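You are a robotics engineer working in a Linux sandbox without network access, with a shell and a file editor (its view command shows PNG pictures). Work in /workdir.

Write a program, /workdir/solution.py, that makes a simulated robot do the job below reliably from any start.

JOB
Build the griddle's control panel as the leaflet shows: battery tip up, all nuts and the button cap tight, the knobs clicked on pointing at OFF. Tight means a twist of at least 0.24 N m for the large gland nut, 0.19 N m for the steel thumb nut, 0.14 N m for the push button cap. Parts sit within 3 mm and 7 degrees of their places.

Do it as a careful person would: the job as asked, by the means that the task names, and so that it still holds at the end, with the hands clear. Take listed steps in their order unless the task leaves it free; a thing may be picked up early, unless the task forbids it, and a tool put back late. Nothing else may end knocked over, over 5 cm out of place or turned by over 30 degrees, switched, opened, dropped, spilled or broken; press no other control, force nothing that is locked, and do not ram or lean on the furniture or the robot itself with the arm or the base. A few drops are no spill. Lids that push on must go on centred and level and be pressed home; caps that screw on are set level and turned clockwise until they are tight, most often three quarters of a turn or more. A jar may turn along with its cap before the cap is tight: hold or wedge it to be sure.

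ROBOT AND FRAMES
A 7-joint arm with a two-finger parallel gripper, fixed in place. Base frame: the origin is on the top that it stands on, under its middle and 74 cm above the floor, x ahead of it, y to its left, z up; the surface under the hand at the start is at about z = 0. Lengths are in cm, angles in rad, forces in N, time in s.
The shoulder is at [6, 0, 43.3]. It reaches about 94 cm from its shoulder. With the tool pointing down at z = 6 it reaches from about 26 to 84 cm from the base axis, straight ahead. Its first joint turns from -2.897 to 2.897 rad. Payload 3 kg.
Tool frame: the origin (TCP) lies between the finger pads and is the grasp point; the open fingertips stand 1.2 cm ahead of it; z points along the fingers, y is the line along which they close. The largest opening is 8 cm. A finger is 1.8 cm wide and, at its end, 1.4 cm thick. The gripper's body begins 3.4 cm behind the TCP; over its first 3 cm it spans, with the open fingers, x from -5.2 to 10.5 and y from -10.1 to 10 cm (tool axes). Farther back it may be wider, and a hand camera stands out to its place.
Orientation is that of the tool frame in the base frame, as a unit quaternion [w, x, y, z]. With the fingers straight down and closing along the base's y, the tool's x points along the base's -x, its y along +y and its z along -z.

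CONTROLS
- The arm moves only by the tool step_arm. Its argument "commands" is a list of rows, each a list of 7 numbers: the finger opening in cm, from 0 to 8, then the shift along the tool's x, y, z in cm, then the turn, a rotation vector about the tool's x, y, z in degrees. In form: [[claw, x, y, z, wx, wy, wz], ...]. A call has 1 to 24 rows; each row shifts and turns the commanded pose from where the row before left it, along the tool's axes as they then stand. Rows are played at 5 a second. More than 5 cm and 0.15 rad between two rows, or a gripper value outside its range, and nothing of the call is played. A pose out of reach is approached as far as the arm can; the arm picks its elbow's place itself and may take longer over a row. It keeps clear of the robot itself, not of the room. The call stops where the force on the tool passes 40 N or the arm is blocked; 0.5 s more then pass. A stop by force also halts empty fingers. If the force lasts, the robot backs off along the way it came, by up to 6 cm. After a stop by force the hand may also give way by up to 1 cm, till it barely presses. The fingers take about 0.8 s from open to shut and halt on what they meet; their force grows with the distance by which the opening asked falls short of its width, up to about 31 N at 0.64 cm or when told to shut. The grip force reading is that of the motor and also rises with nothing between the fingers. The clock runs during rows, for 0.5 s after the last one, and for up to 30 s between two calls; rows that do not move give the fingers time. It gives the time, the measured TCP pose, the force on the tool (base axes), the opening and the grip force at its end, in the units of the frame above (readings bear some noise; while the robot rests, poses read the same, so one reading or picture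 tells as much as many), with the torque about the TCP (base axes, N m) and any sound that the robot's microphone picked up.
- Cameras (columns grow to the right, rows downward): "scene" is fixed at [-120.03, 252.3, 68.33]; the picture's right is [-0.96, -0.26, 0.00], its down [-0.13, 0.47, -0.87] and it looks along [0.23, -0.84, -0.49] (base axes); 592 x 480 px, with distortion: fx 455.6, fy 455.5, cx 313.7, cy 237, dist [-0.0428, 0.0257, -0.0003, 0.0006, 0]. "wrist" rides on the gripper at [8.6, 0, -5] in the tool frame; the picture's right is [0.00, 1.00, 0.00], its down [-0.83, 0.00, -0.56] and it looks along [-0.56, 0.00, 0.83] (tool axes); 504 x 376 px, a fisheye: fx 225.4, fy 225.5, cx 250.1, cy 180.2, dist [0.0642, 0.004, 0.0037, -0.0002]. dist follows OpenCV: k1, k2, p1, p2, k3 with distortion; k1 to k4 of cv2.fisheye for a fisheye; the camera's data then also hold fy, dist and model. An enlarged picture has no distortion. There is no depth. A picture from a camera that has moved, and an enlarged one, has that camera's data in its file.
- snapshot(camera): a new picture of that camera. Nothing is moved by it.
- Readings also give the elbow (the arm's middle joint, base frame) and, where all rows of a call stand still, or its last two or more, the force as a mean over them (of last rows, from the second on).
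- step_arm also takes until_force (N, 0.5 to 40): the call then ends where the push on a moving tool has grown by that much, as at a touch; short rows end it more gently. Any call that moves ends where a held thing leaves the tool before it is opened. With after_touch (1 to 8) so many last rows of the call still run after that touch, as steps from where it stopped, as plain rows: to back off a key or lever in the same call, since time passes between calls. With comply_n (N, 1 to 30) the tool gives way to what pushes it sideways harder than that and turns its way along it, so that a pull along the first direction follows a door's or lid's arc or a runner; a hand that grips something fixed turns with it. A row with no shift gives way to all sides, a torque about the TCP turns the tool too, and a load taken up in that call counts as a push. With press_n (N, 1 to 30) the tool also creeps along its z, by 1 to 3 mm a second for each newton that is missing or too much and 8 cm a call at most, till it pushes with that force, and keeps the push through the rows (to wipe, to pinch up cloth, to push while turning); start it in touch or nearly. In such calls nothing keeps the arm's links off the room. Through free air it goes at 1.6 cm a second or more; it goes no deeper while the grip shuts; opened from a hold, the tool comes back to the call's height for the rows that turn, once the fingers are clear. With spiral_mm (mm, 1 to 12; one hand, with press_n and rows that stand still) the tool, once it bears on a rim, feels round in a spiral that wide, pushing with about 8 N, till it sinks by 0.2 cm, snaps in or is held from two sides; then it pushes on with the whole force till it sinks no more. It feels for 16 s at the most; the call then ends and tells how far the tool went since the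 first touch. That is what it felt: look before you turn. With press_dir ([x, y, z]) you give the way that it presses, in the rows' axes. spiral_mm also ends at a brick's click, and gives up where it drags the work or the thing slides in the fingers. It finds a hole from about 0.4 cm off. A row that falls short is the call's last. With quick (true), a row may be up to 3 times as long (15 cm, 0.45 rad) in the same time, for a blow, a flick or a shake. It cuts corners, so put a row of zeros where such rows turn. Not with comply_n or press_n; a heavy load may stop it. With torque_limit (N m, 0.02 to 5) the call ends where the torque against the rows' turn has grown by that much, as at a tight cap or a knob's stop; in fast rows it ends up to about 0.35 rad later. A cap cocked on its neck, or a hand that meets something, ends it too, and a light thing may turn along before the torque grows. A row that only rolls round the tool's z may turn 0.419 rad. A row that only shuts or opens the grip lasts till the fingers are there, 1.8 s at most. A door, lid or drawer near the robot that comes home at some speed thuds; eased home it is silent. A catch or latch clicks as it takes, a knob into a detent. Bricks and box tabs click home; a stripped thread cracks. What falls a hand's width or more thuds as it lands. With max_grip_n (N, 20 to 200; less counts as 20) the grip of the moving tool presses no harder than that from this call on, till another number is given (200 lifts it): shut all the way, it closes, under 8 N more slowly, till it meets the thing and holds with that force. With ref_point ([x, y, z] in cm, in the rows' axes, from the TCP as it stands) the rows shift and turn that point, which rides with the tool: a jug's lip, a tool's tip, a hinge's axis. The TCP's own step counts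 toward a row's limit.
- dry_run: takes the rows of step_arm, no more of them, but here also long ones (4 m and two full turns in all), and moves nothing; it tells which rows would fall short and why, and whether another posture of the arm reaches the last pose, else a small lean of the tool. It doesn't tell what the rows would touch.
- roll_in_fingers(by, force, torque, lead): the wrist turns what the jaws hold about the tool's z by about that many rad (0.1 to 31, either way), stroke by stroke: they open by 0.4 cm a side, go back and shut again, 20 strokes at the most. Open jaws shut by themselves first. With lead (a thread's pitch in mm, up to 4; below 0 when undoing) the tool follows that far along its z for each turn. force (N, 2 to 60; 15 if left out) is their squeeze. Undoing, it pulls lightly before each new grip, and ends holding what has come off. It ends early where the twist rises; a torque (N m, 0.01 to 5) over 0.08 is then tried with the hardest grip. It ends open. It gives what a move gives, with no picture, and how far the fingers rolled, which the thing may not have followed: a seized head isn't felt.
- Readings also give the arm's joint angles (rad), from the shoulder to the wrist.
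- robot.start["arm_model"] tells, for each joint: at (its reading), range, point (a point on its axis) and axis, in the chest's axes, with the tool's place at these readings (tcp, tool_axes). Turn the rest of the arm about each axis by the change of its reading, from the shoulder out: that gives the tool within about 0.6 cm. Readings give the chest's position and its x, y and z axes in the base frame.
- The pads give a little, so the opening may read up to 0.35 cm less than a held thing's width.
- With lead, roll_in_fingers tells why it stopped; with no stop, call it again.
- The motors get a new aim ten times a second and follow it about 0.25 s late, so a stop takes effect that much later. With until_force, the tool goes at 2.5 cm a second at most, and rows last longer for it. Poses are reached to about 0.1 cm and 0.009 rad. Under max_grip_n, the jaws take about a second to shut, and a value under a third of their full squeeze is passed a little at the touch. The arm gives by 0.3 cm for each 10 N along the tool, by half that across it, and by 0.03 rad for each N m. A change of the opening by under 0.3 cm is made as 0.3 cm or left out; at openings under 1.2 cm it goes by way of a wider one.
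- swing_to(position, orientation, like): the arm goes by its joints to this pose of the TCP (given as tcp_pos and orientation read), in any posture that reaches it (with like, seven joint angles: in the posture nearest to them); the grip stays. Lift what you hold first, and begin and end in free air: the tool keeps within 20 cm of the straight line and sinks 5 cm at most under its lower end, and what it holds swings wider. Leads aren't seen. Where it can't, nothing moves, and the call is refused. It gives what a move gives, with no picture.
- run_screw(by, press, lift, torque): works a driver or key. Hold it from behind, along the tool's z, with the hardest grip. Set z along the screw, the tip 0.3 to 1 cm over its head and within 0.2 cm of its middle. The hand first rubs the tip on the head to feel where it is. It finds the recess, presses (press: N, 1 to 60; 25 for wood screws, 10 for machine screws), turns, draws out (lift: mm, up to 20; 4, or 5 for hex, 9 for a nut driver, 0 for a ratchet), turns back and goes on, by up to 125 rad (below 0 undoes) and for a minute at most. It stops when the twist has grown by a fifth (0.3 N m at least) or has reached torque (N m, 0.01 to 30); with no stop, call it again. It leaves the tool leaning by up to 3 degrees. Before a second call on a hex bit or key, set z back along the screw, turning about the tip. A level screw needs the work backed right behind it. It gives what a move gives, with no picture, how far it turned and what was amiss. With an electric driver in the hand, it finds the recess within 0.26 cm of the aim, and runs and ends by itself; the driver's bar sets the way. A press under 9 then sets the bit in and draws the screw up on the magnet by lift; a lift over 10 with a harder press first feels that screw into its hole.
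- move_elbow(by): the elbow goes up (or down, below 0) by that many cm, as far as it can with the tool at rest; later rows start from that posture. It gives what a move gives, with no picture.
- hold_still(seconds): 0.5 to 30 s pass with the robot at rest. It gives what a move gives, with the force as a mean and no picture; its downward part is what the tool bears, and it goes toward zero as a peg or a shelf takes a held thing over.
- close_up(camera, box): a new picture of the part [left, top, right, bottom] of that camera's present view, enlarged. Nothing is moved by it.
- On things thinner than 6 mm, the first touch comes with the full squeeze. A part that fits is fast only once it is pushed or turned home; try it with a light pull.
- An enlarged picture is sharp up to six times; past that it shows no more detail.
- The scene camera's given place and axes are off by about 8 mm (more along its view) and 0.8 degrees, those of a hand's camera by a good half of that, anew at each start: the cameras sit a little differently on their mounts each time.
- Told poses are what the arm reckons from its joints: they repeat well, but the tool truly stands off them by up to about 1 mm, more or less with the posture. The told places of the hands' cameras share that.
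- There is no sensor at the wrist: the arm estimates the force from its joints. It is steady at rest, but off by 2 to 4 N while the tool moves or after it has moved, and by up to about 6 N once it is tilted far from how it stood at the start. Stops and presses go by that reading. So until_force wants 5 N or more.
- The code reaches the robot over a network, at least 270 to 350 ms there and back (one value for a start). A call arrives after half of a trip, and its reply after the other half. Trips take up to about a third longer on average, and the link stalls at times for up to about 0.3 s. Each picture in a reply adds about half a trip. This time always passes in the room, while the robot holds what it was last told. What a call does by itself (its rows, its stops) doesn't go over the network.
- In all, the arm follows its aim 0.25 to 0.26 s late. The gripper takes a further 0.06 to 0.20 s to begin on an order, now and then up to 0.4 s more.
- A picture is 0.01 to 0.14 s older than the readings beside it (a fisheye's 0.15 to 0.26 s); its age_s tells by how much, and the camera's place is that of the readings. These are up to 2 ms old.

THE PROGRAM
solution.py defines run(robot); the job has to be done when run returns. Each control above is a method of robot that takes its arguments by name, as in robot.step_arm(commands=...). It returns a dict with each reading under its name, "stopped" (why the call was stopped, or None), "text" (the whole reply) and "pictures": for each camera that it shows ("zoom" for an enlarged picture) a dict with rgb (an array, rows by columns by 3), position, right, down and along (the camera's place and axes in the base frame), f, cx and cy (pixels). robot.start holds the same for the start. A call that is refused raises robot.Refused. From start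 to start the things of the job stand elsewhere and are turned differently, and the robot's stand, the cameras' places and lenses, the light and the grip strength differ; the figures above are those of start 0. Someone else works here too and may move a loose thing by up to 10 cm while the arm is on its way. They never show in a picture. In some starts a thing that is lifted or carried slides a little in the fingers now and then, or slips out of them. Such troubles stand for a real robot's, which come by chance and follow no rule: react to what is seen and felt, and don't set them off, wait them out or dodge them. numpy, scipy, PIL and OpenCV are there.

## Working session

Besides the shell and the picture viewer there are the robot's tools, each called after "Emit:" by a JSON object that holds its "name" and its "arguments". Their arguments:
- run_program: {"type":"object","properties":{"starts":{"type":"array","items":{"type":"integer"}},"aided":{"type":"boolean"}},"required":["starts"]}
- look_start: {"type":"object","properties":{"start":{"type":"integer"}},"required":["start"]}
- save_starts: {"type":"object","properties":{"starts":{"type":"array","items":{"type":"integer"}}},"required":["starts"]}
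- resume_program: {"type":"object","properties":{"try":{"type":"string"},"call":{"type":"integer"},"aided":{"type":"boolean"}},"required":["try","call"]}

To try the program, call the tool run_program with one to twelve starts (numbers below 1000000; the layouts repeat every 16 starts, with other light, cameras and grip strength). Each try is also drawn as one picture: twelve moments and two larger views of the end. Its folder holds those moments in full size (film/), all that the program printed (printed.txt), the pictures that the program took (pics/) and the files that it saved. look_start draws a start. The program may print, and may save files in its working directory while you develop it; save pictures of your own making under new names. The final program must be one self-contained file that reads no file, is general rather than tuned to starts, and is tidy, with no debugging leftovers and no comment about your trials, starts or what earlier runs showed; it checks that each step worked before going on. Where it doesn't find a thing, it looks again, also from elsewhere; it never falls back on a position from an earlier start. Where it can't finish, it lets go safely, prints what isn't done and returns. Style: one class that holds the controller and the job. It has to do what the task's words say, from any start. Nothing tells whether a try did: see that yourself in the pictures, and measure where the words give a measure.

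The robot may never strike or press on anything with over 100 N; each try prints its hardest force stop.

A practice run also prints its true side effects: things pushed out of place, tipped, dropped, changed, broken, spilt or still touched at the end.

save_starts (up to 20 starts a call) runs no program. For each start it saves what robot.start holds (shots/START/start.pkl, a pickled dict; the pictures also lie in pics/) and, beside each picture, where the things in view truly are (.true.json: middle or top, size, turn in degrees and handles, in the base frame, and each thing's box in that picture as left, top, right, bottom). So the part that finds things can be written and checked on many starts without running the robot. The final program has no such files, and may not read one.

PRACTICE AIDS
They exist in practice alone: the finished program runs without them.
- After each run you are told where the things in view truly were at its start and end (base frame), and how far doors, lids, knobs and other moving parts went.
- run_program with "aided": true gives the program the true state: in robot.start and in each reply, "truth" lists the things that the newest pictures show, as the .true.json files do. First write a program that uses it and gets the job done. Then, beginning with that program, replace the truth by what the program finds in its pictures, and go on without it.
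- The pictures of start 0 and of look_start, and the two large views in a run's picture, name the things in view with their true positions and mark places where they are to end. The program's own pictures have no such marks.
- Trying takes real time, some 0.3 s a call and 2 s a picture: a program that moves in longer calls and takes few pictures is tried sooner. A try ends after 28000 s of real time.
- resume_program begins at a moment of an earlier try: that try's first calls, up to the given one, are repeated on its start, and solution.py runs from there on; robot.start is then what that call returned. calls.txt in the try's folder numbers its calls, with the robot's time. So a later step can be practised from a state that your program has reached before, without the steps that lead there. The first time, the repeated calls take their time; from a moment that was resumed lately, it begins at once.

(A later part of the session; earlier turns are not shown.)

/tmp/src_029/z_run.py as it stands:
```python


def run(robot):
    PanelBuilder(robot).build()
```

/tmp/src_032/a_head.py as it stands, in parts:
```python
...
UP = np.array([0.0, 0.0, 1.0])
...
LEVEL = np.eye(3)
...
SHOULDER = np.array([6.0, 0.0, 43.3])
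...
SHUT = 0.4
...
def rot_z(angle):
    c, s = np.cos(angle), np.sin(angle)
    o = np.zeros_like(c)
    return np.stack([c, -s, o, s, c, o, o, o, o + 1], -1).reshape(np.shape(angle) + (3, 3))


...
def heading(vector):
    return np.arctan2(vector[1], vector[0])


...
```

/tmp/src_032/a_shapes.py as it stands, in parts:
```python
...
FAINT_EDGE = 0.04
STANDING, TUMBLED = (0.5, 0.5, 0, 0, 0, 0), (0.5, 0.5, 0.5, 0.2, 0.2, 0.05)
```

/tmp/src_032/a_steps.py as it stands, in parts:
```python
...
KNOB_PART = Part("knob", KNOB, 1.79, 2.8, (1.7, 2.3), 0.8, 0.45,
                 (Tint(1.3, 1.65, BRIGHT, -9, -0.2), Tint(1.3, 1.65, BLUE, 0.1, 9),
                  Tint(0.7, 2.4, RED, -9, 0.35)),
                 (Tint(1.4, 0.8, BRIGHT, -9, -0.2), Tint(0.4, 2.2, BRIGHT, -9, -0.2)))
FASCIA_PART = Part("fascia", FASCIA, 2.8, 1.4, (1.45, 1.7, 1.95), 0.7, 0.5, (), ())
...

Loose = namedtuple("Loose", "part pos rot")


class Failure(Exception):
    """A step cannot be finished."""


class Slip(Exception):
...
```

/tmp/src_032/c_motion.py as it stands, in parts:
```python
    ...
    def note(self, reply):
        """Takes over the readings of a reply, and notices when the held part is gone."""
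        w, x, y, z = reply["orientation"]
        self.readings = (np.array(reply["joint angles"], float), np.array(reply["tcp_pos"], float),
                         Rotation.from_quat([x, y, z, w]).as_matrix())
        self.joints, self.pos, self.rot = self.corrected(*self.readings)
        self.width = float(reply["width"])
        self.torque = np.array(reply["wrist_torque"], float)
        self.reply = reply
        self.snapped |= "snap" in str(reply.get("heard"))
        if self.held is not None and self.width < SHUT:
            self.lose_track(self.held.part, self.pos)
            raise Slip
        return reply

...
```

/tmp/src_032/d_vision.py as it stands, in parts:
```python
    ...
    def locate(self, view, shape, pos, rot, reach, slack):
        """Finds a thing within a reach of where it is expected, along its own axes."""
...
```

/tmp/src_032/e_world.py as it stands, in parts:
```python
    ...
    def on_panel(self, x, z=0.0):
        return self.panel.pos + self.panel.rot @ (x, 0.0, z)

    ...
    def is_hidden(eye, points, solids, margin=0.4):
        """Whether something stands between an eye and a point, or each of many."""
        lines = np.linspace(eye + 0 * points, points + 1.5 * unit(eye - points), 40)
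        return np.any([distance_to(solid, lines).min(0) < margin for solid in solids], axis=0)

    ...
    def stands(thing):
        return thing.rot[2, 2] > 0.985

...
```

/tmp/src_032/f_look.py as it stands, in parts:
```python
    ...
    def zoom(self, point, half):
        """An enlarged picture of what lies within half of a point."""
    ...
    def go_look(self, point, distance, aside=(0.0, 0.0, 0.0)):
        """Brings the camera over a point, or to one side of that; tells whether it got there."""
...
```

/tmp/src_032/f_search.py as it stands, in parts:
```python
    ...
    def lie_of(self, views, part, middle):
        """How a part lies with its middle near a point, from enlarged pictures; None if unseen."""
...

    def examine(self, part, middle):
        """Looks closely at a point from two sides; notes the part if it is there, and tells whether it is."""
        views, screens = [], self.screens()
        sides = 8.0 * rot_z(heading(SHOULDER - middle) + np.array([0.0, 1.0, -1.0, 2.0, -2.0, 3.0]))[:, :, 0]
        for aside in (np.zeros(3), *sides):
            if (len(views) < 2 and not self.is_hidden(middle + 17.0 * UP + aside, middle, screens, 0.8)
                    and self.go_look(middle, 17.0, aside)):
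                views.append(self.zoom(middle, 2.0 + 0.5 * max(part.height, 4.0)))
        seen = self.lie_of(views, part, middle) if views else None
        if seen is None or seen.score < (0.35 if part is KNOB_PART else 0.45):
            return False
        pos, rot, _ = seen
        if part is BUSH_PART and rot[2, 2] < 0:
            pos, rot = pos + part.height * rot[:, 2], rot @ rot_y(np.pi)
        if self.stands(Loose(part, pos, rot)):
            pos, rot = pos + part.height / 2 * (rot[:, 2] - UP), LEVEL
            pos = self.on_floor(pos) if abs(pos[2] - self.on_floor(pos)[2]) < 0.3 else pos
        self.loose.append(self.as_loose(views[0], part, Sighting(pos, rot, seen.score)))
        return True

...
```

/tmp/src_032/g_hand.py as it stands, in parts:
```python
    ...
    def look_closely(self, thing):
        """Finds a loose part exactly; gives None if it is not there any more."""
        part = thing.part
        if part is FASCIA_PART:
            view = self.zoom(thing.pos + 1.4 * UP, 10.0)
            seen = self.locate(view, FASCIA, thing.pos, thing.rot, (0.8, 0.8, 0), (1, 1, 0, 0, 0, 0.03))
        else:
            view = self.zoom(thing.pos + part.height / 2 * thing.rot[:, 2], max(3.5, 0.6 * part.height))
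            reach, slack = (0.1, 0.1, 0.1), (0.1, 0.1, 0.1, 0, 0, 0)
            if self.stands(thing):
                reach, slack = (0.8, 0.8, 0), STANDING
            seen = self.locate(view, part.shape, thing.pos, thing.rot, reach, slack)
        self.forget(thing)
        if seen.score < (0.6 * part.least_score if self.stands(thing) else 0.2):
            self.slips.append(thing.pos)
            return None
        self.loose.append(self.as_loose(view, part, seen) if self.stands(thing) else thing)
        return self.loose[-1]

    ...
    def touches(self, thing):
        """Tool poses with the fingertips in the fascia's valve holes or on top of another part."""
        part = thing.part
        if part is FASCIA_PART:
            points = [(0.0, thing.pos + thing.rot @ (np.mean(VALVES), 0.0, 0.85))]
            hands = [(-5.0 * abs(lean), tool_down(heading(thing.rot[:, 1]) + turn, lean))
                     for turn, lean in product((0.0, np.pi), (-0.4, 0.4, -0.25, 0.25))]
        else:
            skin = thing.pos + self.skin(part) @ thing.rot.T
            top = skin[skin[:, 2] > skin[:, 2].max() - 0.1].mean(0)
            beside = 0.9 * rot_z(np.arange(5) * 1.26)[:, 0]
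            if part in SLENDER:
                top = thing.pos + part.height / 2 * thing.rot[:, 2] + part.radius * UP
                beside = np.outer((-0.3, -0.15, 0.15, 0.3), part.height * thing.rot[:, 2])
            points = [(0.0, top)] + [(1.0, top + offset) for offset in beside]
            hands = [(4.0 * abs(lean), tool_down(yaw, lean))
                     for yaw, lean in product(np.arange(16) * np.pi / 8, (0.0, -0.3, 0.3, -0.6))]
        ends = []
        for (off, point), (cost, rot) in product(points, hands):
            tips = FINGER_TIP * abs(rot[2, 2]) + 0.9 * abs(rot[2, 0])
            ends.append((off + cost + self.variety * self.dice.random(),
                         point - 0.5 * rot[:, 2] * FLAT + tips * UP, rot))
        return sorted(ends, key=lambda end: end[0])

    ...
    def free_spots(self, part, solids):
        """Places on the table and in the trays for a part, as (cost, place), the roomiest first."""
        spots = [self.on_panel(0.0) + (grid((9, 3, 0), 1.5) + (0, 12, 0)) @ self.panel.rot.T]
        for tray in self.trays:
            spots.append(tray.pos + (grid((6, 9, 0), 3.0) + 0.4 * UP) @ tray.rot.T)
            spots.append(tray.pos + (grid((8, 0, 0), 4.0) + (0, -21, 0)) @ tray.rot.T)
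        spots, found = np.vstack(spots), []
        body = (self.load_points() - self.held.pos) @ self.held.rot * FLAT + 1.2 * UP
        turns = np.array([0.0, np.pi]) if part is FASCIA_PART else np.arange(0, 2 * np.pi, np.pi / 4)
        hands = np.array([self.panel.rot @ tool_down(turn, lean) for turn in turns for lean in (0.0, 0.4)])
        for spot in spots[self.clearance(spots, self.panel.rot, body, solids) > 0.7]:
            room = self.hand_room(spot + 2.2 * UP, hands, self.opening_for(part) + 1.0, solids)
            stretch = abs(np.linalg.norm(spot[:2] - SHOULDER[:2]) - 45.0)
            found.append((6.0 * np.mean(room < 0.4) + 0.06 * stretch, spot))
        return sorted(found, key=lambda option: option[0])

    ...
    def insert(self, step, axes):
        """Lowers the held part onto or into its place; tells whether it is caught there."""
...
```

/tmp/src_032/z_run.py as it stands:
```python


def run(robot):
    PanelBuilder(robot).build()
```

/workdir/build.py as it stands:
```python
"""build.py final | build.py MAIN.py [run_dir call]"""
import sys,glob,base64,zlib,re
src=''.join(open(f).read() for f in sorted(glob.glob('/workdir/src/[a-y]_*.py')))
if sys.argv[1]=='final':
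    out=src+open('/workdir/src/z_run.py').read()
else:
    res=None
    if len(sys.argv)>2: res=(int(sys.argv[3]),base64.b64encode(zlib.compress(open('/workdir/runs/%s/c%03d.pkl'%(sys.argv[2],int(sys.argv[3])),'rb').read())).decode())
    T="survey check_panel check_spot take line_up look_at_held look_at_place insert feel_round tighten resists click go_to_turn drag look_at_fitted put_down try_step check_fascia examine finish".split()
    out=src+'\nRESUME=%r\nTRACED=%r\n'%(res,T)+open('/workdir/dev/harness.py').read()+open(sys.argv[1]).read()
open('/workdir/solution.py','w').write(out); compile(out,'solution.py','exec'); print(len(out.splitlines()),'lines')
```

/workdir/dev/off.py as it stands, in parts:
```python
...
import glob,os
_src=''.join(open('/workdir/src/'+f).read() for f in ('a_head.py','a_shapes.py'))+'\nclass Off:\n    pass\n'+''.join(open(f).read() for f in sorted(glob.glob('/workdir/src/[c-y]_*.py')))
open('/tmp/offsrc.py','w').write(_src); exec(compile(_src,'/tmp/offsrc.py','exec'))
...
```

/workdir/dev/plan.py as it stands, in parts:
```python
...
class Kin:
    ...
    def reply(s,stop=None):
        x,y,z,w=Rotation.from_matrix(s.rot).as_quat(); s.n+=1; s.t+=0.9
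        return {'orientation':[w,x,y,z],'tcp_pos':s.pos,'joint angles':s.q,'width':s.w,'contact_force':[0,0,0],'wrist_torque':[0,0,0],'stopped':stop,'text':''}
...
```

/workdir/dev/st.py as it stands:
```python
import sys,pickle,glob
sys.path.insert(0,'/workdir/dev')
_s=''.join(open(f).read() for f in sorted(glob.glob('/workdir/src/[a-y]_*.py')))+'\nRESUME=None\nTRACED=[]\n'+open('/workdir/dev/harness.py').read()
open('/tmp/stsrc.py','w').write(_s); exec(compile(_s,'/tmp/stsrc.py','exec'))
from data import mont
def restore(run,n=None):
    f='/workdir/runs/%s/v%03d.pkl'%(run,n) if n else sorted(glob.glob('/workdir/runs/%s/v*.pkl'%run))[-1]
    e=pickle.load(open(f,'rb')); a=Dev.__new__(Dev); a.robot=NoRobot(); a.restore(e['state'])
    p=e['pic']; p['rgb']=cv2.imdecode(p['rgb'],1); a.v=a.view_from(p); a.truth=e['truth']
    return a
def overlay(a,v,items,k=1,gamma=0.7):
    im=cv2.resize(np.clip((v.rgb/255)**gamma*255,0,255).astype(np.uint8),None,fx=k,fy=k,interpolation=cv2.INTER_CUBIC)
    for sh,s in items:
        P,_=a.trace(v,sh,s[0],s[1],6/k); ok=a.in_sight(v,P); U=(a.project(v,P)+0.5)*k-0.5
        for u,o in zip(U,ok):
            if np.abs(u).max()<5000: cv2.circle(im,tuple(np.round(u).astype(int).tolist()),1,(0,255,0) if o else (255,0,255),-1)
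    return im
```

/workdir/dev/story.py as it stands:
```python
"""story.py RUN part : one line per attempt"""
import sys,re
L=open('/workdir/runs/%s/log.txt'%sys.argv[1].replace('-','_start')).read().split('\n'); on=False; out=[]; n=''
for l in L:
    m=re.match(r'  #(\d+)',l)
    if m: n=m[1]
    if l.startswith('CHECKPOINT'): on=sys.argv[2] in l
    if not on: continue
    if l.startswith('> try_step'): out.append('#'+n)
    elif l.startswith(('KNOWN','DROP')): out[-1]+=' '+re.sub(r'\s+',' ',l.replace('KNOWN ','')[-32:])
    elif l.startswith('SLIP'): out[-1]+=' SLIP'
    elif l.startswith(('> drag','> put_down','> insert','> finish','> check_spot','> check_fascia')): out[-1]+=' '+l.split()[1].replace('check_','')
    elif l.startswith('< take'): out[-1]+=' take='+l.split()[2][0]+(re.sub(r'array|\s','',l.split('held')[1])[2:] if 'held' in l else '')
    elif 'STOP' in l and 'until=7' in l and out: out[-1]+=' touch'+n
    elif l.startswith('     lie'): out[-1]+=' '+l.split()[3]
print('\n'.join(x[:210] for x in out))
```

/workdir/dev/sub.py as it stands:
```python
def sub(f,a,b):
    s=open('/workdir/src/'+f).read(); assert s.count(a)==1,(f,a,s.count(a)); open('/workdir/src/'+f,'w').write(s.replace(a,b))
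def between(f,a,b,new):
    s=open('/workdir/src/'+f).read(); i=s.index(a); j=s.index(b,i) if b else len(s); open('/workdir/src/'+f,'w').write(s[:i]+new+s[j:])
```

```bash
cd /workdir; grep -A1 "STOP.*held\|left the" runs/032_start*/log.txt | grep -v "^--" | grep -A1 " w\(0\.[1-9]\|[1-9]\)[0-9.]* STOP.*\(held\|left\)" | grep -v "^--" | sed -e 's/runs.032_start//' -e 's/.log.txt//' -e 's/ F .* Tz [-0-9.]*//' | cut -c1-150 | head -32
```

```text
100:  #683 t1505 step press=8.0 spira=3.0 4r c0.0 [0.00 0.00 0.00 0d] > 24.79 -6.98 8.11 w4.24 STOP in row 4: it sank and bears again, or is held from
100-< feel_round None cpu 0.0 ('held', array([ 0.01, -0.02,  2.  ]), array([ 0.01, -0.01, -1.  ]))
100:  #732 t1591 step press=8.0 spira=3.0 4r c0.0 [0.00 0.00 0.00 0d] > 24.66 -7.07 9.53 w3.46 STOP in row 4: it sank and bears again, or is held from
100-< feel_round None cpu 0.0 ('held', array([-0.01, -0.02,  1.59]), array([ 0., -0., -1.]))
101:  #319 t699 step press=8.0 spira=3.0 4r c0.0 [0.00 0.00 0.00 0d] > 41.92 7.10 8.87 w2.23 STOP in row 4: it sank and bears again, or is held from t
101-< feel_round None cpu 0.0 ('held', array([ 0.04, -0.01,  1.57]), array([ 0.  ,  0.01, -1.  ]))
101:  #569 t1239 step press=8.0 spira=3.0 4r c0.0 [0.00 0.00 0.00 0d] > 32.20 -2.22 9.68 w3.44 STOP in row 4: it sank and bears again, or is held from
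101-< feel_round None cpu 0.0 ('held', array([ 0.02, -0.01,  1.58]), array([ 0.,  0., -1.]))
101:  #598 t1294 step press=8.0 spira=3.0 4r c0.0 [0.00 0.00 0.00 0d] > 26.88 -7.36 9.75 w3.39 STOP in row 4: it sank and bears again, or is held from
101-< feel_round None cpu 0.0 ('held', array([ 0.08, -0.02,  1.66]), array([ 0.  ,  0.02, -1.  ]))
102:  #247 t521 step press=8.0 spira=3.0 4r c0.0 [0.00 0.00 0.00 0d] > 48.12 -23.58 8.84 w1.33 STOP in row 4: it sank and bears again, or is held from
102-< feel_round None cpu 0.0 ('held', array([-0.2 , -0.02,  4.67]), array([ 0.03,  0.  , -1.  ]))
103:  #563 t1192 step 5r c0.0 [-0.02 -0.02 -9.68 0d] > 6.88 -38.73 11.95 w3.23 STOP in row 5: the held thing left the tool; the commande 
103-< take True cpu 0.7 ('held', array([-0.04, -0.04,  1.92]), array([ 0.  ,  0.01, -1.  ]))
103:  #1876 t4394 step 6r c0.0 [-0.03 -0.04 -9.98 -0d] > 50.23 13.27 11.98 w0.81 STOP in row 6: the held thing left the tool; the commande 
103-< take True cpu 1.5 ('held', array([-0.03, -0.05,  1.62]), array([-0.,  0., -1.]))
104:  #428 t915 step press=8.0 spira=3.0 4r c0.0 [0.00 0.00 0.00 0d] > 24.28 0.98 9.63 w2.18 STOP in row 4: it sank and bears again, or is held from t
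104-< feel_round None cpu 0.0 ('held', array([0.04, 0.  , 2.34]), array([-0.01, -0.  , -1.  ]))
104:  #608 t1270 step press=8.0 spira=3.0 4r c0.0 [0.00 0.00 0.00 0d] > 24.71 7.19 8.17 w4.28 STOP in row 4: it sank and bears again, or is held from 
104-< feel_round None cpu 0.0 ('held', array([0.07, 0.  , 2.04]), array([ 0.01, -0.  , -1.  ]))
105:  #566 t1217 step press=8.0 spira=3.0 4r c0.0 [0.00 0.00 0.00 0d] > 38.32 6.15 9.75 w3.39 STOP in row 4: it sank and bears again, or is held from 
105-< feel_round None cpu 0.0 ('held', array([ 0.04, -0.01,  1.7 ]), array([-0., -0., -1.]))
106:  #364 t781 step press=8.0 spira=3.0 4r c0.0 [0.00 0.00 0.00 0d] > 24.37 -10.07 7.04 w5.57 STOP in row 4: it sank and bears again, or is held from
106-< feel_round None cpu 0.0 ('held', array([ 0.04, -0.01,  1.78]), array([ 0., -0., -1.]))
106:  #697 t1439 step press=8.0 spira=3.0 4r c0.0 [0.00 0.00 0.00 0d] > 24.31 -17.40 9.73 w3.39 STOP in row 4: it sank and bears again, or is held fro
106-< feel_round None cpu 0.0 ('held', array([ 0.02, -0.  ,  1.66]), array([ 0., -0., -1.]))
107:  #267 t546 step 6r c0.0 [0.04 -0.03 -9.72 0d] > 36.72 22.49 10.26 w0.61 STOP in row 6: the held thing left the tool; the commande 
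107-  #268 t547 step 1r c0.0 [0.00 -0.01 -1.50 0d] > 36.73 22.47 11.73 w0.00  
107:  #595 t1268 step press=8.0 spira=3.0 4r c0.0 [0.00 0.00 0.00 0d] > 24.81 18.98 9.76 w3.43 STOP in row 4: it sank and bears again, or is held from
107-< feel_round None cpu 0.0 ('held', array([-0.03,  0.02,  1.62]), array([-0., -0., -1.]))
107:  #626 t1322 step press=8.0 spira=3.0 4r c0.0 [0.00 0.00 0.00 0d] > 24.91 11.75 9.75 w3.47 STOP in row 4: it sank and bears again, or is held from
107-< feel_round None cpu 0.0 ('held', array([-0.02,  0.02,  1.66]), array([-0., -0., -1.]))
```

```bash
cd /workdir; sed -n 1566,1612p runs/032_start103/log.txt | grep -v "REFUSED\|examine\| LIE" | cut -c1-150; cat dev/pics.py | head -20
```

```text
< look_at_place False cpu 0.7 ('held', array([0.03, 0.02, 2.19]), array([-0.  ,  0.01, -1.  ]))
> check_panel
  #940 swing 41.0 -7.5 20.9 [-0.4, -0.0, 0.2, 2.8, 1.3, 0.4, 0.6] 
  #941 swing 31.5 -8.4 25.7 [-0.3, -0.3, -0.0, 2.8, -0.0, 1.0, 0.0] 
     locate station v942 s0.73 25.80 -6.49 -0.00 d -0.05 -0.03 0.00 yaw -134.2 tilt 0.0
< check_panel True cpu 1.1 ('held', array([0.03, 0.02, 2.19]), array([-0.  ,  0.01, -1.  ]))
< line_up None cpu 10.2 ('held', array([0.03, 0.02, 2.19]), array([-0.  ,  0.01, -1.  ]))
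> put_down
  #943 t2068 swin  > 41.06 27.37 12.48 F 0 -0 -0.2 Tz -0.12 w0.00 STOP  thing left the tool; the commanded pose is now the  
SLIP at [41.13 27.41 12.54]
  #944 t2070 step 1r c4.6 [0.00 0.00 0.00 0d] > 41.07 27.33 12.47 F -0 0 -0.2 Tz -0.01 w4.62  {'heard': 'thud, thud'}
> try_step ('knob', 0.0) 
  #945 swing 45.1 -11.2 20.1 [-0.2, 0.1, -0.0, 2.6, -0.2, 0.6, -1.1] 
  #946 swing 15.8 -34.1 27.7 [-1.1, -0.2, -0.1, 2.7, -0.4, 1.0, -0.5] 
     locate TRAY v947 s0.85 10.33 -31.83 -0.00 d 0.05 0.00 -0.00 yaw -135.0 tilt 0.0
   stock: knob [50.6 17.1  0.4]
> check_spot  knob 
  #948 swing 47.1 -13.6 28.4 [-0.3, 0.1, 0.0, 2.3, -0.2, 1.1, -0.3] 
  #949 swing 45.8 31.0 27.7 [0.6, 0.3, 0.0, 2.0, -0.0, 1.2, 0.0] 
     spot KNOB v950 s0.69 50.65 16.99 0.40 d 0.00 0.00 0.00 yaw -0.0 tilt 0.0
     SUSPECTS knob 950 [[38.5, 14.8, 2.3], [46.9, 23.2, 1.8], [51.6, 25.6, 2.0], [42.4, 6.3, 2.6]]
  #951 swing 42.0 19.6 12.1 [0.6, 0.4, -0.0, 2.4, -0.2, 0.7, -0.2] 
  #953 swing 33.6 14.9 12.1 [0.5, 0.3, -0.0, 2.8, -0.3, 0.3, -0.2] 
     lie KNOB v952 s0.14 38.93 12.84 2.93 d -0.31 -1.91 -0.56 yaw -15.8 tilt 146.5
  #955 swing 52.9 23.1 11.5 [0.4, 0.6, 0.0, 2.0, 0.2, 0.9, 0.3] 
  #957 swing 37.0 24.5 11.6 [0.8, 0.4, -0.0, 2.5, -0.9, 0.5, -0.5] 
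  #959 swing 55.1 23.4 11.7 [0.4, 0.6, -0.0, 2.1, 0.3, 0.6, 0.7] 
  #961 swing 47.4 16.3 11.7 [0.3, 0.5, -0.0, 2.4, 0.9, 0.5, 0.6] 
     lie KNOB v960 s0.18 50.00 24.46 2.98 d -1.08 -0.33 -0.11 yaw -114.8 tilt 138.8
< check_spot False cpu 17.7 
> check_spot  knob 
  #963 swing 56.1 32.2 27.7 [0.5, 0.5, 0.0, 1.7, 0.1, 1.3, 0.3] 
     spot KNOB v964 s0.68 50.60 16.93 0.40 d 0.00 0.00 0.00 yaw -0.0 tilt 0.0
     SUSPECTS knob 964 [[56.8, 21.1, 1.8], [52.9, 24.9, 1.8], [39.3, 15.3, 2.3], [47.8, 23.9, 1.8]]
  #965 swing 61.6 17.4 11.5 [0.2, 0.7, 0.0, 1.8, 0.4, 0.9, 0.6] 
  #967 swing 55.3 17.2 11.5 [0.3, 0.6, 0.0, 2.0, 0.2, 0.9, 0.3] 
"""pics.py RUN:N ... -> m.png"""
import sys; sys.path.insert(0,'/workdir/dev')
from st import *
ims=[]
for x in sys.argv[1:]:
    r,n=x.split(':'); a=restore(r.replace('-','_start'),int(n)); im=np.clip((a.v.rgb/255)**0.7*255,0,255).astype(np.uint8)
    im=cv2.resize(im,(420,int(420*im.shape[0]/im.shape[1])),interpolation=cv2.INTER_AREA); im=np.pad(im,((0,max(0,420-im.shape[0])),(0,0),(0,0)))[:420]
    cv2.putText(im,x,(4,14),0,0.5,(255,255,0),1); ims.append(im)
while len(ims)%3: ims.append(ims[0]*0)
cv2.imwrite('/workdir/m.png',np.vstack([np.hstack(ims[i:i+3]) for i in range(0,len(ims),3)])[...,::-1])
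```

```bash
cd /workdir; python - <<'E'
import sys; sys.path.insert(0,'dev')
from sub import *
sub('c_motion.py','''        if self.held is not None and self.width < SHUT:
''','''        if self.held is not None and "left the tool" in str(reply["stopped"]):
            self.width = float(self.robot.hold_still(seconds=1.0)["width"])
        if self.held is not None and self.width < SHUT:
''')
between('f_search.py','    def examine(','        pos, rot, _ = seen\n','''    def close_views(self, part, middle):
        """Enlarged pictures of a point from one side after another."""
        screens, turns = self.screens(), np.array([0.0, 2.0, -2.0, 1.0, -1.0, 3.0])
        for aside in (np.zeros(3), *(8.0 * rot_z(heading(SHOULDER - middle) + turns)[:, :, 0])):
            hidden = self.is_hidden(middle + 17.0 * UP + aside, middle, screens, 0.8)
            if not hidden and self.go_look(middle, 17.0, aside):
                yield self.zoom(middle, 2.0 + 0.5 * max(part.height, 4.0))

    def is_known(self, thing):
        """Whether a sighting is only a part that is known to be there, fitted or loose."""
        fitted = [Loose(step.part, self.on_panel(step.x, step.seat), LEVEL) for step in self.done]
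        return any(np.linalg.norm(middle_of(other) - middle_of(thing)) < 0.8
                   for other in fitted + self.loose if other.part is not FASCIA_PART)

    def examine(self, part, middle):
        """Looks closely at a point; notes the part if it is there, and tells whether it is.

        A faint sighting has to hold good from a third side.
        """
        looks = self.close_views(part, middle)
        views = list(islice(looks, 2))
        seen = self.lie_of(views, part, middle) if views else None
        if (seen is None or seen.score < (0.35 if part is KNOB_PART else 0.45)
                or self.is_known(Loose(part, *seen[:2]))):
            return False
        for view in islice(looks, int(seen.score < 0.55)):
            if self.locate(view, part.shape, *seen[:2], NUDGE[:3], NUDGE).score < 0.25:
                return False
''')
sub('a_shapes.py','''STANDING, TUMBLED = (0.5, 0.5, 0, 0, 0, 0), (0.5, 0.5, 0.5, 0.2, 0.2, 0.05)
''','''
# How free a fit is to shift and turn a thing, along and about the thing's own axes.
STANDING = (0.5, 0.5, 0, 0, 0, 0)
TUMBLED = (0.5, 0.5, 0.5, 0.2, 0.2, 0.05)
NUDGE = (0.1, 0.1, 0.1, 0, 0, 0)
''')
sub('g_hand.py','''            view = self.zoom(thing.pos + part.height / 2 * thing.rot[:, 2], max(3.5, 0.6 * part.height))
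            reach, slack = (0.1, 0.1, 0.1), (0.1, 0.1, 0.1, 0, 0, 0)
            if self.stands(thing):
                reach, slack = (0.8, 0.8, 0), STANDING
''','''            view = self.zoom(middle_of(thing), max(3.5, 0.6 * part.height))
            reach, slack = ((0.8, 0.8, 0), STANDING) if self.stands(thing) else (NUDGE[:3], NUDGE)
''')
sub('g_hand.py','top = thing.pos + part.height / 2 * thing.rot[:, 2] + part.radius * UP','top = middle_of(thing) + part.radius * UP')
sub('g_hand.py','''            found.append((6.0 * np.mean(room < 0.4) + 0.06 * stretch, spot))
''','''            carry = np.linalg.norm(spot - self.pos)
            found.append((6.0 * np.mean(room < 0.4) + 0.06 * stretch + 0.02 * carry, spot))
''')
sub('a_steps.py','''Loose = namedtuple("Loose", "part pos rot")

''','''Loose = namedtuple("Loose", "part pos rot")


def middle_of(thing):
    return thing.pos + thing.part.height / 2 * thing.rot[:, 2]

''')
E
python build.py final; python dev/unused.py; cat dev/why.py; sed -n '/before thumb nut/,/before button/p' runs/032_start100/log.txt | grep "^> \|^< \|SLIP\|CHECK" | grep -v "look_at\|go_to_turn\|< resists\|> resists" | sed -e "s/ cpu.*//" -e 's/array//' | cut -c1-50 | tr '\n' ' '
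```

```text
1996 lines
never read set()
never set set()
"""why.py RUN... : the tail of each failed try_step"""
import sys,glob,re
for f in sum([sorted(glob.glob('/workdir/runs/%s*/log.txt'%r)) for r in sys.argv[1:]],[]):
    L=open(f).read().split('\n'); start=0
    for i,l in enumerate(L):
        if l.startswith('> try_step'):
            if start and not L[start].endswith('ok'): pass
            start=i
        if l.startswith('< try_step False') or l.startswith('SLIP'):
            B=[x for x in L[start:i+1] if not re.search('swing [-0-9]|REFUSED|stock:|TRAY|LEAFLET|> check|< check|spot |> look|< look',x)]
            tag='slide' if any('> drag' in x and 'fascia' in x for x in B) else ''
            print('==',f.split('/')[-2],L[start][11:],tag)
            if not tag: print('\n'.join(re.sub(r" cpu.*| tilt 0.0|\{'stops.*",'',x)[:140] for x in B[1:-1] if not x.startswith('> take'))[-520:])
CHECKPOINT 326 before thumb nut > try_step ('thumb nut', -13.5)  > take ('thumb nut', ([ 14.27, -16.32,   0.4 ])) ( < take True > line_up ('thumb nut', -13.5) < line_up None > put_down < put_down True < try_step False > try_step ('thumb nut', -13.5)  > take ('thumb nut', ([41.33, 29.39,  0.  ])) ('th SLIP at [41.29 29.35 11.78] > try_step ('thumb nut', -13.5)  > check_spot  thumb nut  > examine thumb nut  < examine True < check_spot True > take ('thumb nut', ([ 16.3 , -26.95,   0.4 ])) ( < take True > line_up ('thumb nut', -13.5) < line_up  > insert ('thumb nut', -13.5)  < insert True > finish ('thumb nut', -13.5) > tighten ('thumb nut', -13.5) < tighten True < finish True < try_step True CHECKPOINT 418 before thumb nut > try_step ('thumb nut', 13.5)  > take ('thumb nut', ([45.38, 30.51,  1.38])) ('th < take True > line_up ('thumb nut', 13.5) < line_up None > put_down < put_down True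 < try_step False > try_step ('thumb nut', 13.5)  > check_spot  thumb nut  > examine thumb nut  < examine False > examine thumb nut  < examine False > examine thumb nut  < examine False < check_spot False > check_spot  thumb nut  > examine thumb nut  < examine True < check_spot True > take ('thumb nut', ([42.29, 29.93,  1.06])) ('th < take True > line_up ('thumb nut', 13.5) < line_up None > put_down < put_down True < try_step False > try_step ('thumb nut', 13.5)  > check_spot  thumb nut  > examine thumb nut  < examine True < check_spot True > take ('thumb nut', ([38.74, 27.16,  0.  ])) ('th < take True > line_up ('thumb nut', 13.5) < line_up  > insert ('thumb nut', 13.5)  < insert True > finish ('thumb nut', 13.5) > tighten ('thumb nut', 13.5) < tighten True < finish True < try_step True CHECKPOINT 588 before button cap 
```

```bash
cd /workdir; ls -d runs/031*; sed -i 's/^SEED, CHANCE, OTHER = .*/SEED, CHANCE, OTHER = 1, {"fascia": 0.0, "valve spindle": 0.6, "battery": 0.6, "knob": 0.5, "bezel": 0.5}, 0.35/' dev/inject.py; python build.py dev/inject.py
```

```text
runs/031_start0
runs/031_start12
runs/031_start14
runs/031_start15
runs/031_start5
runs/031_start9
2158 lines
```

Emit:
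{"name": "run_program", "arguments": {"starts": [1,4,7,10,15], "aided": true}}

```text
start 1: the program ran to its end; ended at 2010 s after 999 calls; force stops 0; side effects: none; picture: runs/033_start1/film.png
truly, at the start (base frame, cm): gas manifold middle [24.1, 25.6, 4.0], turned -80.0 degrees; black fascia panel middle [37.3, 25.0, 0.7], turned -92.0 degrees; brass valve spindle middle [38.0, 61.0, 4.1], turned -90.0 degrees; white seal bush middle [17.7, 55.3, 1.2], turned 140.0 degrees; chrome bezel middle [30.9, -1.4, 1.2], turned -23.0 degrees; brass valve spindle middle [38.0, 49.0, 4.1], turned -90.0 degrees; white seal bush middle [29.1, 46.9, 1.2], turned 44.0 degrees; chrome bezel middle [29.0, -9.5, 1.2], turned -90.0 degrees; red igniter battery middle [38.0, 55.0, 2.9], turned -90.0 degrees; large gland nut middle [22.4, 62.9, 1.3], turned -33.0 degrees; steel thumb nut middle [20.7, 1.5, 1.2], turned -90.0 degrees; burner knob middle [37.7, -0.5, 1.8], turned -90.0 degrees; large gland nut middle [21.9, 47.3, 1.3], turned -30.0 degrees; steel thumb nut middle [20.7, -4.7, 1.2], turned -90.0 degrees; burner knob middle [39.2, -13.5, 1.8], turned 3.0 degrees; push button cap middle [22.5, -13.8, 1.6], turned -161.0 degrees
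truly, at the end (base frame, cm): gas manifold middle [24.2, 25.6, 4.0], turned -81.0 degrees; black fascia panel middle [23.9, 25.6, 6.0], turned -80.0 degrees; chrome bezel middle [23.9, 25.6, 6.8], turned 14.0 degrees; chrome bezel middle [25.1, 18.5, 6.8], turned -36.0 degrees; steel thumb nut middle [21.7, 38.8, 7.4], turned 113.0 degrees; burner knob middle [23.9, 25.5, 9.3], turned -81.0 degrees; steel thumb nut middle [26.2, 12.2, 7.4], turned -6.0 degrees; burner knob middle [25.1, 18.4, 9.3], turned -82.0 degrees; push button cap middle [22.7, 33.2, 8.1], turned 43.0 degrees; valve part tray middle [29.5, 55.0, 0.8], turned -90.0 degrees; control panel leaflet middle [56.4, 27.0, 13.3], turned -89.0 degrees
The control panel is built.
 !0.8 spi(2):76 !0.7 spi(5):247 bus:38 !-1.0 bus(3):107 nut:110 nut:128 !-1.0 bat(5):260 fas:41 nut:152 nut:160 !-1.0 cap(4):266 bez:36 bez(3):98 kno:48 !0.8 kno(2):82 | calls 939 time 2010 cpu 332

start 4: the program ran to its end; ended at 574 s after 151 calls; force stops 0; side effects: none; picture: runs/033_start4/film.png
truly, at the start (base frame, cm): gas manifold middle [30.3, -2.3, 4.0], turned -138.0 degrees; black fascia panel middle [42.2, -15.5, 0.7], turned -135.0 degrees; brass valve spindle middle [66.5, 12.7, 4.1], turned -135.0 degrees; white seal bush middle [57.6, 29.8, 0.8], turned -126.0 degrees; brass valve spindle middle [58.0, 4.2, 4.1], turned -135.0 degrees; white seal bush middle [53.1, 7.0, 1.2], turned 136.0 degrees; red igniter battery middle [64.1, 9.8, 2.9], turned 65.0 degrees; large gland nut middle [60.4, 22.5, 1.3], turned 18.0 degrees; large gland nut middle [48.1, 12.4, 1.3], turned 176.0 degrees; burner knob middle [14.3, -36.2, 1.8], turned -78.0 degrees; camp grill knob middle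 [44.6, 34.7, -13.7], turned -135.0 degrees; valve part tray middle [56.2, 14.5, 0.8], turned -135.0 degrees; camp grill knob middle [49.1, 39.2, -13.7], turned -135.0 degrees
truly, at the end (base frame, cm): gas manifold middle [30.3, -2.3, 4.0], turned -138.0 degrees; black fascia panel middle [42.2, -15.5, 0.7], turned -135.0 degrees; brass valve spindle middle [30.1, -2.1, 5.5], turned 27.0 degrees; white seal bush middle [57.6, 29.8, 0.8], turned -126.0 degrees; chrome bezel middle [21.1, -24.3, 1.2], turned 49.0 degrees; brass valve spindle middle [32.2, -1.4, 2.6], turned -170.0 degrees; white seal bush middle [53.1, 7.0, 1.2], turned 136.0 degrees; chrome bezel middle [9.3, -28.4, 1.2], turned -90.0 degrees; red igniter battery middle [64.1, 9.8, 2.9], turned 65.0 degrees; large gland nut middle [60.4, 22.5, 1.3], turned 18.0 degrees; steel thumb nut middle [14.2, -16.3, 1.2], turned 70.0 degrees; burner knob middle [22.8, -30.5, 1.8], turned -135.0 degrees; large gland nut middle [48.0, 12.5, 1.3], turned 176.0 degrees; steel thumb nut middle [16.2, -26.9, 1.2], turned -94.0 degrees; burner knob middle [14.3, -36.2, 1.8], turned -78.0 degrees; push button cap middle [3.0, -26.2, 1.6], turned -135.0 degrees
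Stopped: the valve spindle could not be fitted.
Not done: valve spindle, seal bush, seal bush, gland nut, gland nut, battery, fascia, thumb nut, thumb nut, button cap, bezel, bezel, knob, knob.
 !0.9 spi(2):97 spi(20):320 | calls 149 time 573 cpu 325

start 7: the program ran to its end; ended at 2891 s after 1281 calls; force stops 0; side effects: none; picture: runs/033_start7/film.png
truly, at the start (base frame, cm): gas manifold middle [26.0, -6.6, 4.0], turned -134.0 degrees; black fascia panel middle [36.8, -18.5, 0.7], turned -133.0 degrees; brass valve spindle middle [62.9, 9.2, 4.1], turned -135.0 degrees; white seal bush middle [59.0, 15.4, 1.2], turned -10.0 degrees; chrome bezel middle [14.2, -23.4, 1.2], turned 153.0 degrees; brass valve spindle middle [54.4, 0.7, 4.1], turned -135.0 degrees; white seal bush middle [50.8, 16.6, 1.2], turned 73.0 degrees; chrome bezel middle [6.8, -38.7, 1.2], turned 74.0 degrees; red igniter battery middle [62.0, 4.8, 2.9], turned -29.0 degrees; large gland nut middle [48.7, 21.2, 1.3], turned 37.0 degrees; steel thumb nut middle [8.6, -20.6, 1.2], turned -135.0 degrees; burner knob middle [17.8, -33.1, 1.8], turned 88.0 degrees; large gland nut middle [40.8, 10.1, 1.3], turned -140.0 degrees; steel thumb nut middle [5.8, -23.8, 1.2], turned -59.0 degrees; burner knob middle [15.4, -42.0, 1.8], turned 138.0 degrees; push button cap middle [-0.5, -29.8, 1.6], turned -135.0 degrees
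truly, at the end (base frame, cm): gas manifold middle [25.7, -6.6, 4.0], turned -135.0 degrees; black fascia panel middle [25.6, -6.4, 6.0], turned -136.0 degrees; chrome bezel middle [25.6, -6.4, 6.8], turned -133.0 degrees; chrome bezel middle [20.4, -11.4, 6.8], turned 1.0 degrees; steel thumb nut middle [35.1, 3.1, 7.4], turned -124.0 degrees; burner knob middle [20.4, -11.5, 9.3], turned -136.0 degrees; steel thumb nut middle [16.0, -15.9, 7.4], turned -47.0 degrees; burner knob middle [25.5, -6.4, 9.3], turned -137.0 degrees; push button cap middle [31.1, -0.9, 8.1], turned -1.0 degrees; control panel leaflet middle [47.7, -31.6, 13.3], turned -136.0 degrees; valve part tray middle [52.7, 10.7, 0.8], turned -135.0 degrees; knob tray middle [10.3, -31.5, 0.7], turned -135.0 degrees
SLIP 73 [62.95  9.34 13.95]
SLIP 355 [35.77 -2.81 13.07]
SLIP 376 [ 43.66 -15.4   16.78]
SLIP 1085 [ 13.72 -40.51  11.08]
SLIP 1114 [ 19.54 -37.43   8.21]
The control panel is built.
 !0.7 spi(4):168 !-1.0 spi(3):152 !0.1 bus(2):72 bus:40 !-1.0 nut(2):172 nut(9):699 bat:34 fas(2):97 nut:137 nut:196 cap:92 bez:36 bez:37 !-1.0 kno(2):89 !0.3 kno(11):751 | calls 1267 time 2890 cpu 650

start 10: the program ran to its end; ended at 1017 s after 239 calls; force stops 0; side effects: none; picture: runs/033_start10/film.png
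truly, at the start (base frame, cm): gas manifold middle [24.7, -10.1, 4.0], turned -90.0 degrees; black fascia panel middle [38.9, -10.4, 0.7], turned -84.0 degrees; brass valve spindle middle [38.3, 28.4, 4.1], turned -88.0 degrees; white seal bush middle [30.7, 29.0, 1.2], turned -178.0 degrees; chrome bezel middle [28.9, -34.4, 1.2], turned -92.0 degrees; brass valve spindle middle [38.7, 16.4, 4.1], turned -88.0 degrees; white seal bush middle [33.5, 8.1, 0.8], turned -94.0 degrees; chrome bezel middle [30.6, -47.3, 1.2], turned -133.0 degrees; red igniter battery middle [41.7, 22.5, 2.9], turned -116.0 degrees; large gland nut middle [19.0, 30.4, 1.3], turned -2.0 degrees; steel thumb nut middle [21.9, -31.9, 1.2], turned -93.0 degrees; burner knob middle [36.2, -36.7, 1.8], turned 37.0 degrees; large gland nut middle [24.2, 17.7, 1.3], turned 54.0 degrees; steel thumb nut middle [20.4, -38.3, 1.2], turned -92.0 degrees; burner knob middle [37.3, -43.6, 1.8], turned -92.0 degrees; push button cap middle [20.2, -45.0, 1.6], turned -92.0 degrees
truly, at the end (base frame, cm): gas manifold middle [24.7, -10.1, 4.0], turned -90.0 degrees; black fascia panel middle [38.9, -10.4, 0.7], turned -84.0 degrees; brass valve spindle middle [24.4, -10.1, 5.5], turned -44.0 degrees; white seal bush middle [17.4, -1.1, 0.8], turned 175.0 degrees; chrome bezel middle [28.9, -34.4, 1.2], turned -92.0 degrees; brass valve spindle middle [24.4, -17.3, 5.5], turned -143.0 degrees; white seal bush middle [24.4, -10.1, 4.6], turned -171.0 degrees; chrome bezel middle [30.6, -47.3, 1.2], turned -133.0 degrees; red igniter battery middle [41.7, 22.5, 2.9], turned -116.0 degrees; large gland nut middle [18.9, 30.4, 1.3], turned -2.0 degrees; steel thumb nut middle [21.9, -31.9, 1.2],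 turned -93.0 degrees; burner knob middle [36.2, -36.7, 1.8], turned 37.0 degrees; large gland nut middle [24.2, 17.7, 1.3], turned 54.0 degrees; steel thumb nut middle [20.4, -38.3, 1.2], turned -92.0 degrees; burner knob middle [37.3, -43.6, 1.8], turned -92.0 degrees; push button cap middle [20.2, -45.0, 1.6], turned -92.0 degrees
SLIP 165 [30.7  28.91  9.41]
Stopped: the seal bush could not be fitted.
Not done: seal bush, gland nut, gland nut, battery, fascia, thumb nut, thumb nut, button cap, bezel, bezel, knob, knob.
 !0.6 spi(2):84 spi(2):105 bus:37 !0.8 bus(20):646 | calls 235 time 1016 cpu 745

start 15: the program ran to its end; ended at 1806 s after 812 calls; force stops 0; side effects: none; picture: runs/033_start15/film.png
truly, at the start (base frame, cm): gas manifold middle [32.3, -3.2, 4.0], turned -139.0 degrees; black fascia panel middle [41.1, -12.8, 0.7], turned -135.0 degrees; brass valve spindle middle [66.7, 12.3, 4.1], turned -134.0 degrees; white seal bush middle [64.9, 6.2, 1.2], turned 42.0 degrees; chrome bezel middle [15.8, -23.4, 1.2], turned -168.0 degrees; brass valve spindle middle [58.3, 3.7, 4.1], turned -134.0 degrees; white seal bush middle [55.2, 15.1, 1.2], turned 149.0 degrees; chrome bezel middle [7.0, -33.3, 1.2], turned 60.0 degrees; red igniter battery middle [60.8, 6.0, 2.9], turned 81.0 degrees; large gland nut middle [48.2, 22.0, 1.3], turned -69.0 degrees; steel thumb nut middle [14.7, -15.8, 1.2], turned 58.0 degrees; burner knob middle [22.8, -30.5, 1.8], turned -135.0 degrees; large gland nut middle [44.5, 14.5, 1.3], turned 164.0 degrees; steel thumb nut middle [7.8, -21.5, 1.2], turned -135.0 degrees; burner knob middle [16.4, -36.9, 1.8], turned -135.0 degrees; push button cap middle [3.1, -26.2, 1.6], turned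 -135.0 degrees
truly, at the end (base frame, cm): gas manifold middle [32.3, -3.3, 4.0], turned -139.0 degrees; black fascia panel middle [32.1, -3.1, 6.0], turned -139.0 degrees; chrome bezel middle [32.2, -3.1, 6.8], turned -113.0 degrees; chrome bezel middle [26.7, -7.7, 6.8], turned -48.0 degrees; steel thumb nut middle [42.3, 5.7, 7.4], turned 148.0 degrees; burner knob middle [26.7, -7.8, 9.3], turned -139.0 degrees; steel thumb nut middle [21.9, -11.9, 7.4], turned -56.0 degrees; burner knob middle [32.1, -3.1, 9.3], turned -139.0 degrees; push button cap middle [38.0, 2.0, 8.1], turned 42.0 degrees; control panel leaflet middle [49.6, -29.6, 13.3], turned -133.0 degrees; valve part tray middle [56.4, 13.9, 0.8], turned -134.0 degrees; knob tray middle [13.8, -27.9, 0.7], turned -135.0 degrees
SLIP 173 [65.29  6.12  9.03]
The control panel is built.
 !0.3 spi(2):101 spi:35 bus:45 !-1.0 bus(3):114 nut:107 nut:116 !-1.0 bat(2):67 fas(2):97 nut(2):188 nut:186 cap:92 bez:37 !-1.0 bez(2):88 !0.3 kno(2):183 kno(3):210 | calls 798 time 1805 cpu 313
```

```bash
cd /workdir; python dev/story.py 033-4 valve | head -9; python dev/story.py 033-10 seal | head -9;  python dev/story.py 033-7 gland; python dev/story.py 033-7 knob; ls runs/033_start4/v*.pkl | tail -3; ls runs/033_start10/v*.pkl | tail -3
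```

```text
#50 e spindle [-25.2 13.7 0.4] t0 take=T([-0.08,-0.01,6.46]),([0.,0.01,-1.])) DROP valve spindle 0.94 finish
#78 spot s0.70 e spindle [-37.1 13.2 0.4] t0 take=T([0.,-0.02,6.39]),([0.,0.,-1.])) insert touch103 finish
#105 lve spindle [-4.2 -1.8 2. ] t77 drag take=F
#108 lve spindle [-4.2 -1.8 2. ] t77 drag take=F
#110 lve spindle [-4.2 -1.8 2. ] t77 drag take=F
#112 lve spindle [-4.2 -1.8 2. ] t77 drag take=F
#114 lve spindle [-4.2 -1.8 2. ] t77 drag take=F
#116 lve spindle [-4.2 -1.8 2. ] t77 drag take=F
#118 lve spindle [-4.2 -1.8 2. ] t77 drag take=F
#133 seal bush [-18.2 8.9 -0. ] t0 take=T([0.05,-0.,2.26]),([-0.01,0.,-1.])) insert touch151 finish
#153 seal bush [-39.2 5.9 0.4] t0 SLIP
#167 spot s0.89 seal bush [-39.1 5.9 0.4] t0 take=T([-0.03,-0.06,2.18]),([-0.01,-0.,-1.])) DROP seal bush 0.83
#188 spot s0.76 seal bush [-8.9 -7.1 0. ] t0 drag take=F
#197 seal bush [-8.9 -7.1 0. ] t0 drag take=F
#200 seal bush [-8.9 -7.1 0. ] t0 drag take=F
#202 seal bush [-8.9 -7.1 0. ] t0 drag take=F
#204 seal bush [-8.9 -7.1 0. ] t0 drag take=F
#206 seal bush [-8.9 -7.1 0. ] t0 drag take=F
#252 gland nut [-22.4 -1.1 0.4] t0 take=T([-0.03,-0.02,2.25]),([-0.,0.01,-1.])) DROP gland nut -1
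#267 spot s0.80 gland nut [-35.8 -3.3 0.4] t0 take=T([-0.04,0.05,2.34]),([0.,-0.,-1.])) insert touch289 finish
#341 gland nut [-22.5 -0.6 0.4] t0 take=T([-0.,-0.02,2.18]),([0.,-0.01,-1.])) SLIP
#356 spot s0.81 gland nut [-9.6 5.4 1.3] t0 take=T([-0.06,0.,2.27]),([0.,-0.01,-1.])) SLIP
#377 spot s0.72 and nut [-16.9 21.8 1.8] t177 touch392 take=F
#394 spot s0.80 and nut [-17. 21.8 1.7] t180 take=T([0.02,0.07,0.11]),([-0.78,0.01,0.62])) put_down
#419 spot s0.49 land nut [-27.8 6.6 2. ] t90 take=T([-0.83,-0.05,0.35]),([0.9,-0.,-0.43])) put_down
#444 spot s0.75 and nut [-31.4 1. 2.2] t179 take=T([0.15,0.04,-0.11]),([-0.79,-0.,0.62])) put_down
#467 spot s0.22 s0.13 s0.20 spot s0.74 land nut [-32.1 1.8 2. ] t90 take=T([0.63,0.,0.6]),([-0.72,-0.,-0.69])) put_down
#504 spot s0.84 gland nut [-35.2 -14. -0. ] t0 take=F
#520 spot s0.86 gland nut [-33. -19. 0.] t0 take=T([-0.,-0.01,2.2]),([-0.,0.,-1.])) insert touch542 finish
#898 knob [24.3 13.8 0.4] t0 take=T([0.05,0.04,1.67]),([0.,0.,-1.])) DROP knob -1
#912 spot s0.66 knob [32.3 18.5 0.4] t0 take=T([0.03,-0.,2.28]),([0.01,0.,-1.])) insert touch935 finish
#946 knob [24.4 13.7 0.4] t0 take=T([0.08,-0.05,1.66]),([0.,0.,-1.])) DROP knob 0.28
#962 spot s0.58 knob [23.7 11.1 1.8] t47 take=T([-0.72,-0.06,0.51]),([0.83,0.,-0.56])) put_down
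#985 spot s0.72 knob [28.6 13.4 3.2] t179 take=T([0.64,-0.02,-0.47]),([-0.78,0.,0.63])) put_down
#1008 spot s0.51 knob [32.1 13.4 2.2] t94 take=T([-0.56,-0.02,0.52]),([0.86,-0.,-0.5])) put_down touch1035
#1040 spot s0.82 knob [30.8 13.4 3.1] t179 take=T([0.58,-0.04,-0.49]),([-0.77,0.,0.63])) put_down
#1066 spot s0.35 knob [31.1 13.6 2.4] t105 SLIP
#1086 spot s0.36 s0.34 s0.40 knob [26.2 15.9 2.1] t87 SLIP
#1116 spot s0.30 s0.29 s0.19 spot s0.38 s0.16 s0.35 s0.13 spot s0.37 knob [24.6 16.9 1.5] t42 take=T([0.19,0.02,0.78]),([-0.28,0.,-0.96])) put_down
#1185 spot s0.67 knob [31.8 14.1 2.8] t133 take=T([0.73,0.04,0.14]),([-0.99,-0.01,-0.15])) put_down
#1210 spot s0.73 knob [33.2 11.3 0.4] t0 take=T([-0.04,0.03,2.34]),([0.,-0.,-1.])) insert touch1234 finish knob [ 7.2 -0. 8. ] t0 take=T([0.02,-0.01,1.67]),([0.,0.01,-1.]))
#1248 insert touch1254 finish
runs/033_start4/v145.pkl
runs/033_start4/v147.pkl
runs/033_start4/v149.pkl
runs/033_start10/v231.pkl
runs/033_start10/v233.pkl
runs/033_start10/v235.pkl
```

```bash
cd /workdir; grep "locate BUSH\|lie BUSH\|lie SPIN" runs/033_start10/log.txt runs/033_start4/log.txt | grep " lie " | cut -c1-120; grep -h "LIE" runs/033_start4/log.txt runs/033_start10/log.txt
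```

```text
runs/033_start10/log.txt:     lie SPINDLE v66 s0.70 31.45 0.38 0.63 d 0.63 -0.35 -1.00 yaw -0.1 tilt 69.7
runs/033_start10/log.txt:     lie SPINDLE v113 s0.75 32.30 -36.24 0.49 d -0.13 -0.01 0.09 yaw -0.0 tilt 0.5
runs/033_start10/log.txt:     lie BUSH v173 s0.89 30.72 28.89 0.51 d -0.01 -0.05 0.11 yaw -0.0 tilt 0.5
runs/033_start10/log.txt:     lie BUSH v196 s0.76 17.32 -1.13 0.08 d -0.06 -0.04 0.04 yaw 0.0 tilt 0.6
runs/033_start4/log.txt:     lie SPINDLE v85 s0.70 32.03 2.08 2.01 d 0.74 2.06 -0.86 yaw -79.4 tilt 77.0
     LIE valve spindle [85, 87] [31.51, -3.57, 3.7]
     LIE valve spindle [66, 68] [34.27, 0.94, 2.92]
     LIE valve spindle [113, 115] [32.45, -36.2, 4.1]
     LIE seal bush [173, 175] [30.72, 28.94, 1.2]
     LIE seal bush [196, 198] [17.38, -1.09, 0.84]
```

```bash
cd /workdir; python dev/pics.py 033-4:85 033-4:149 033-10:196
```

```text
(no output)
```

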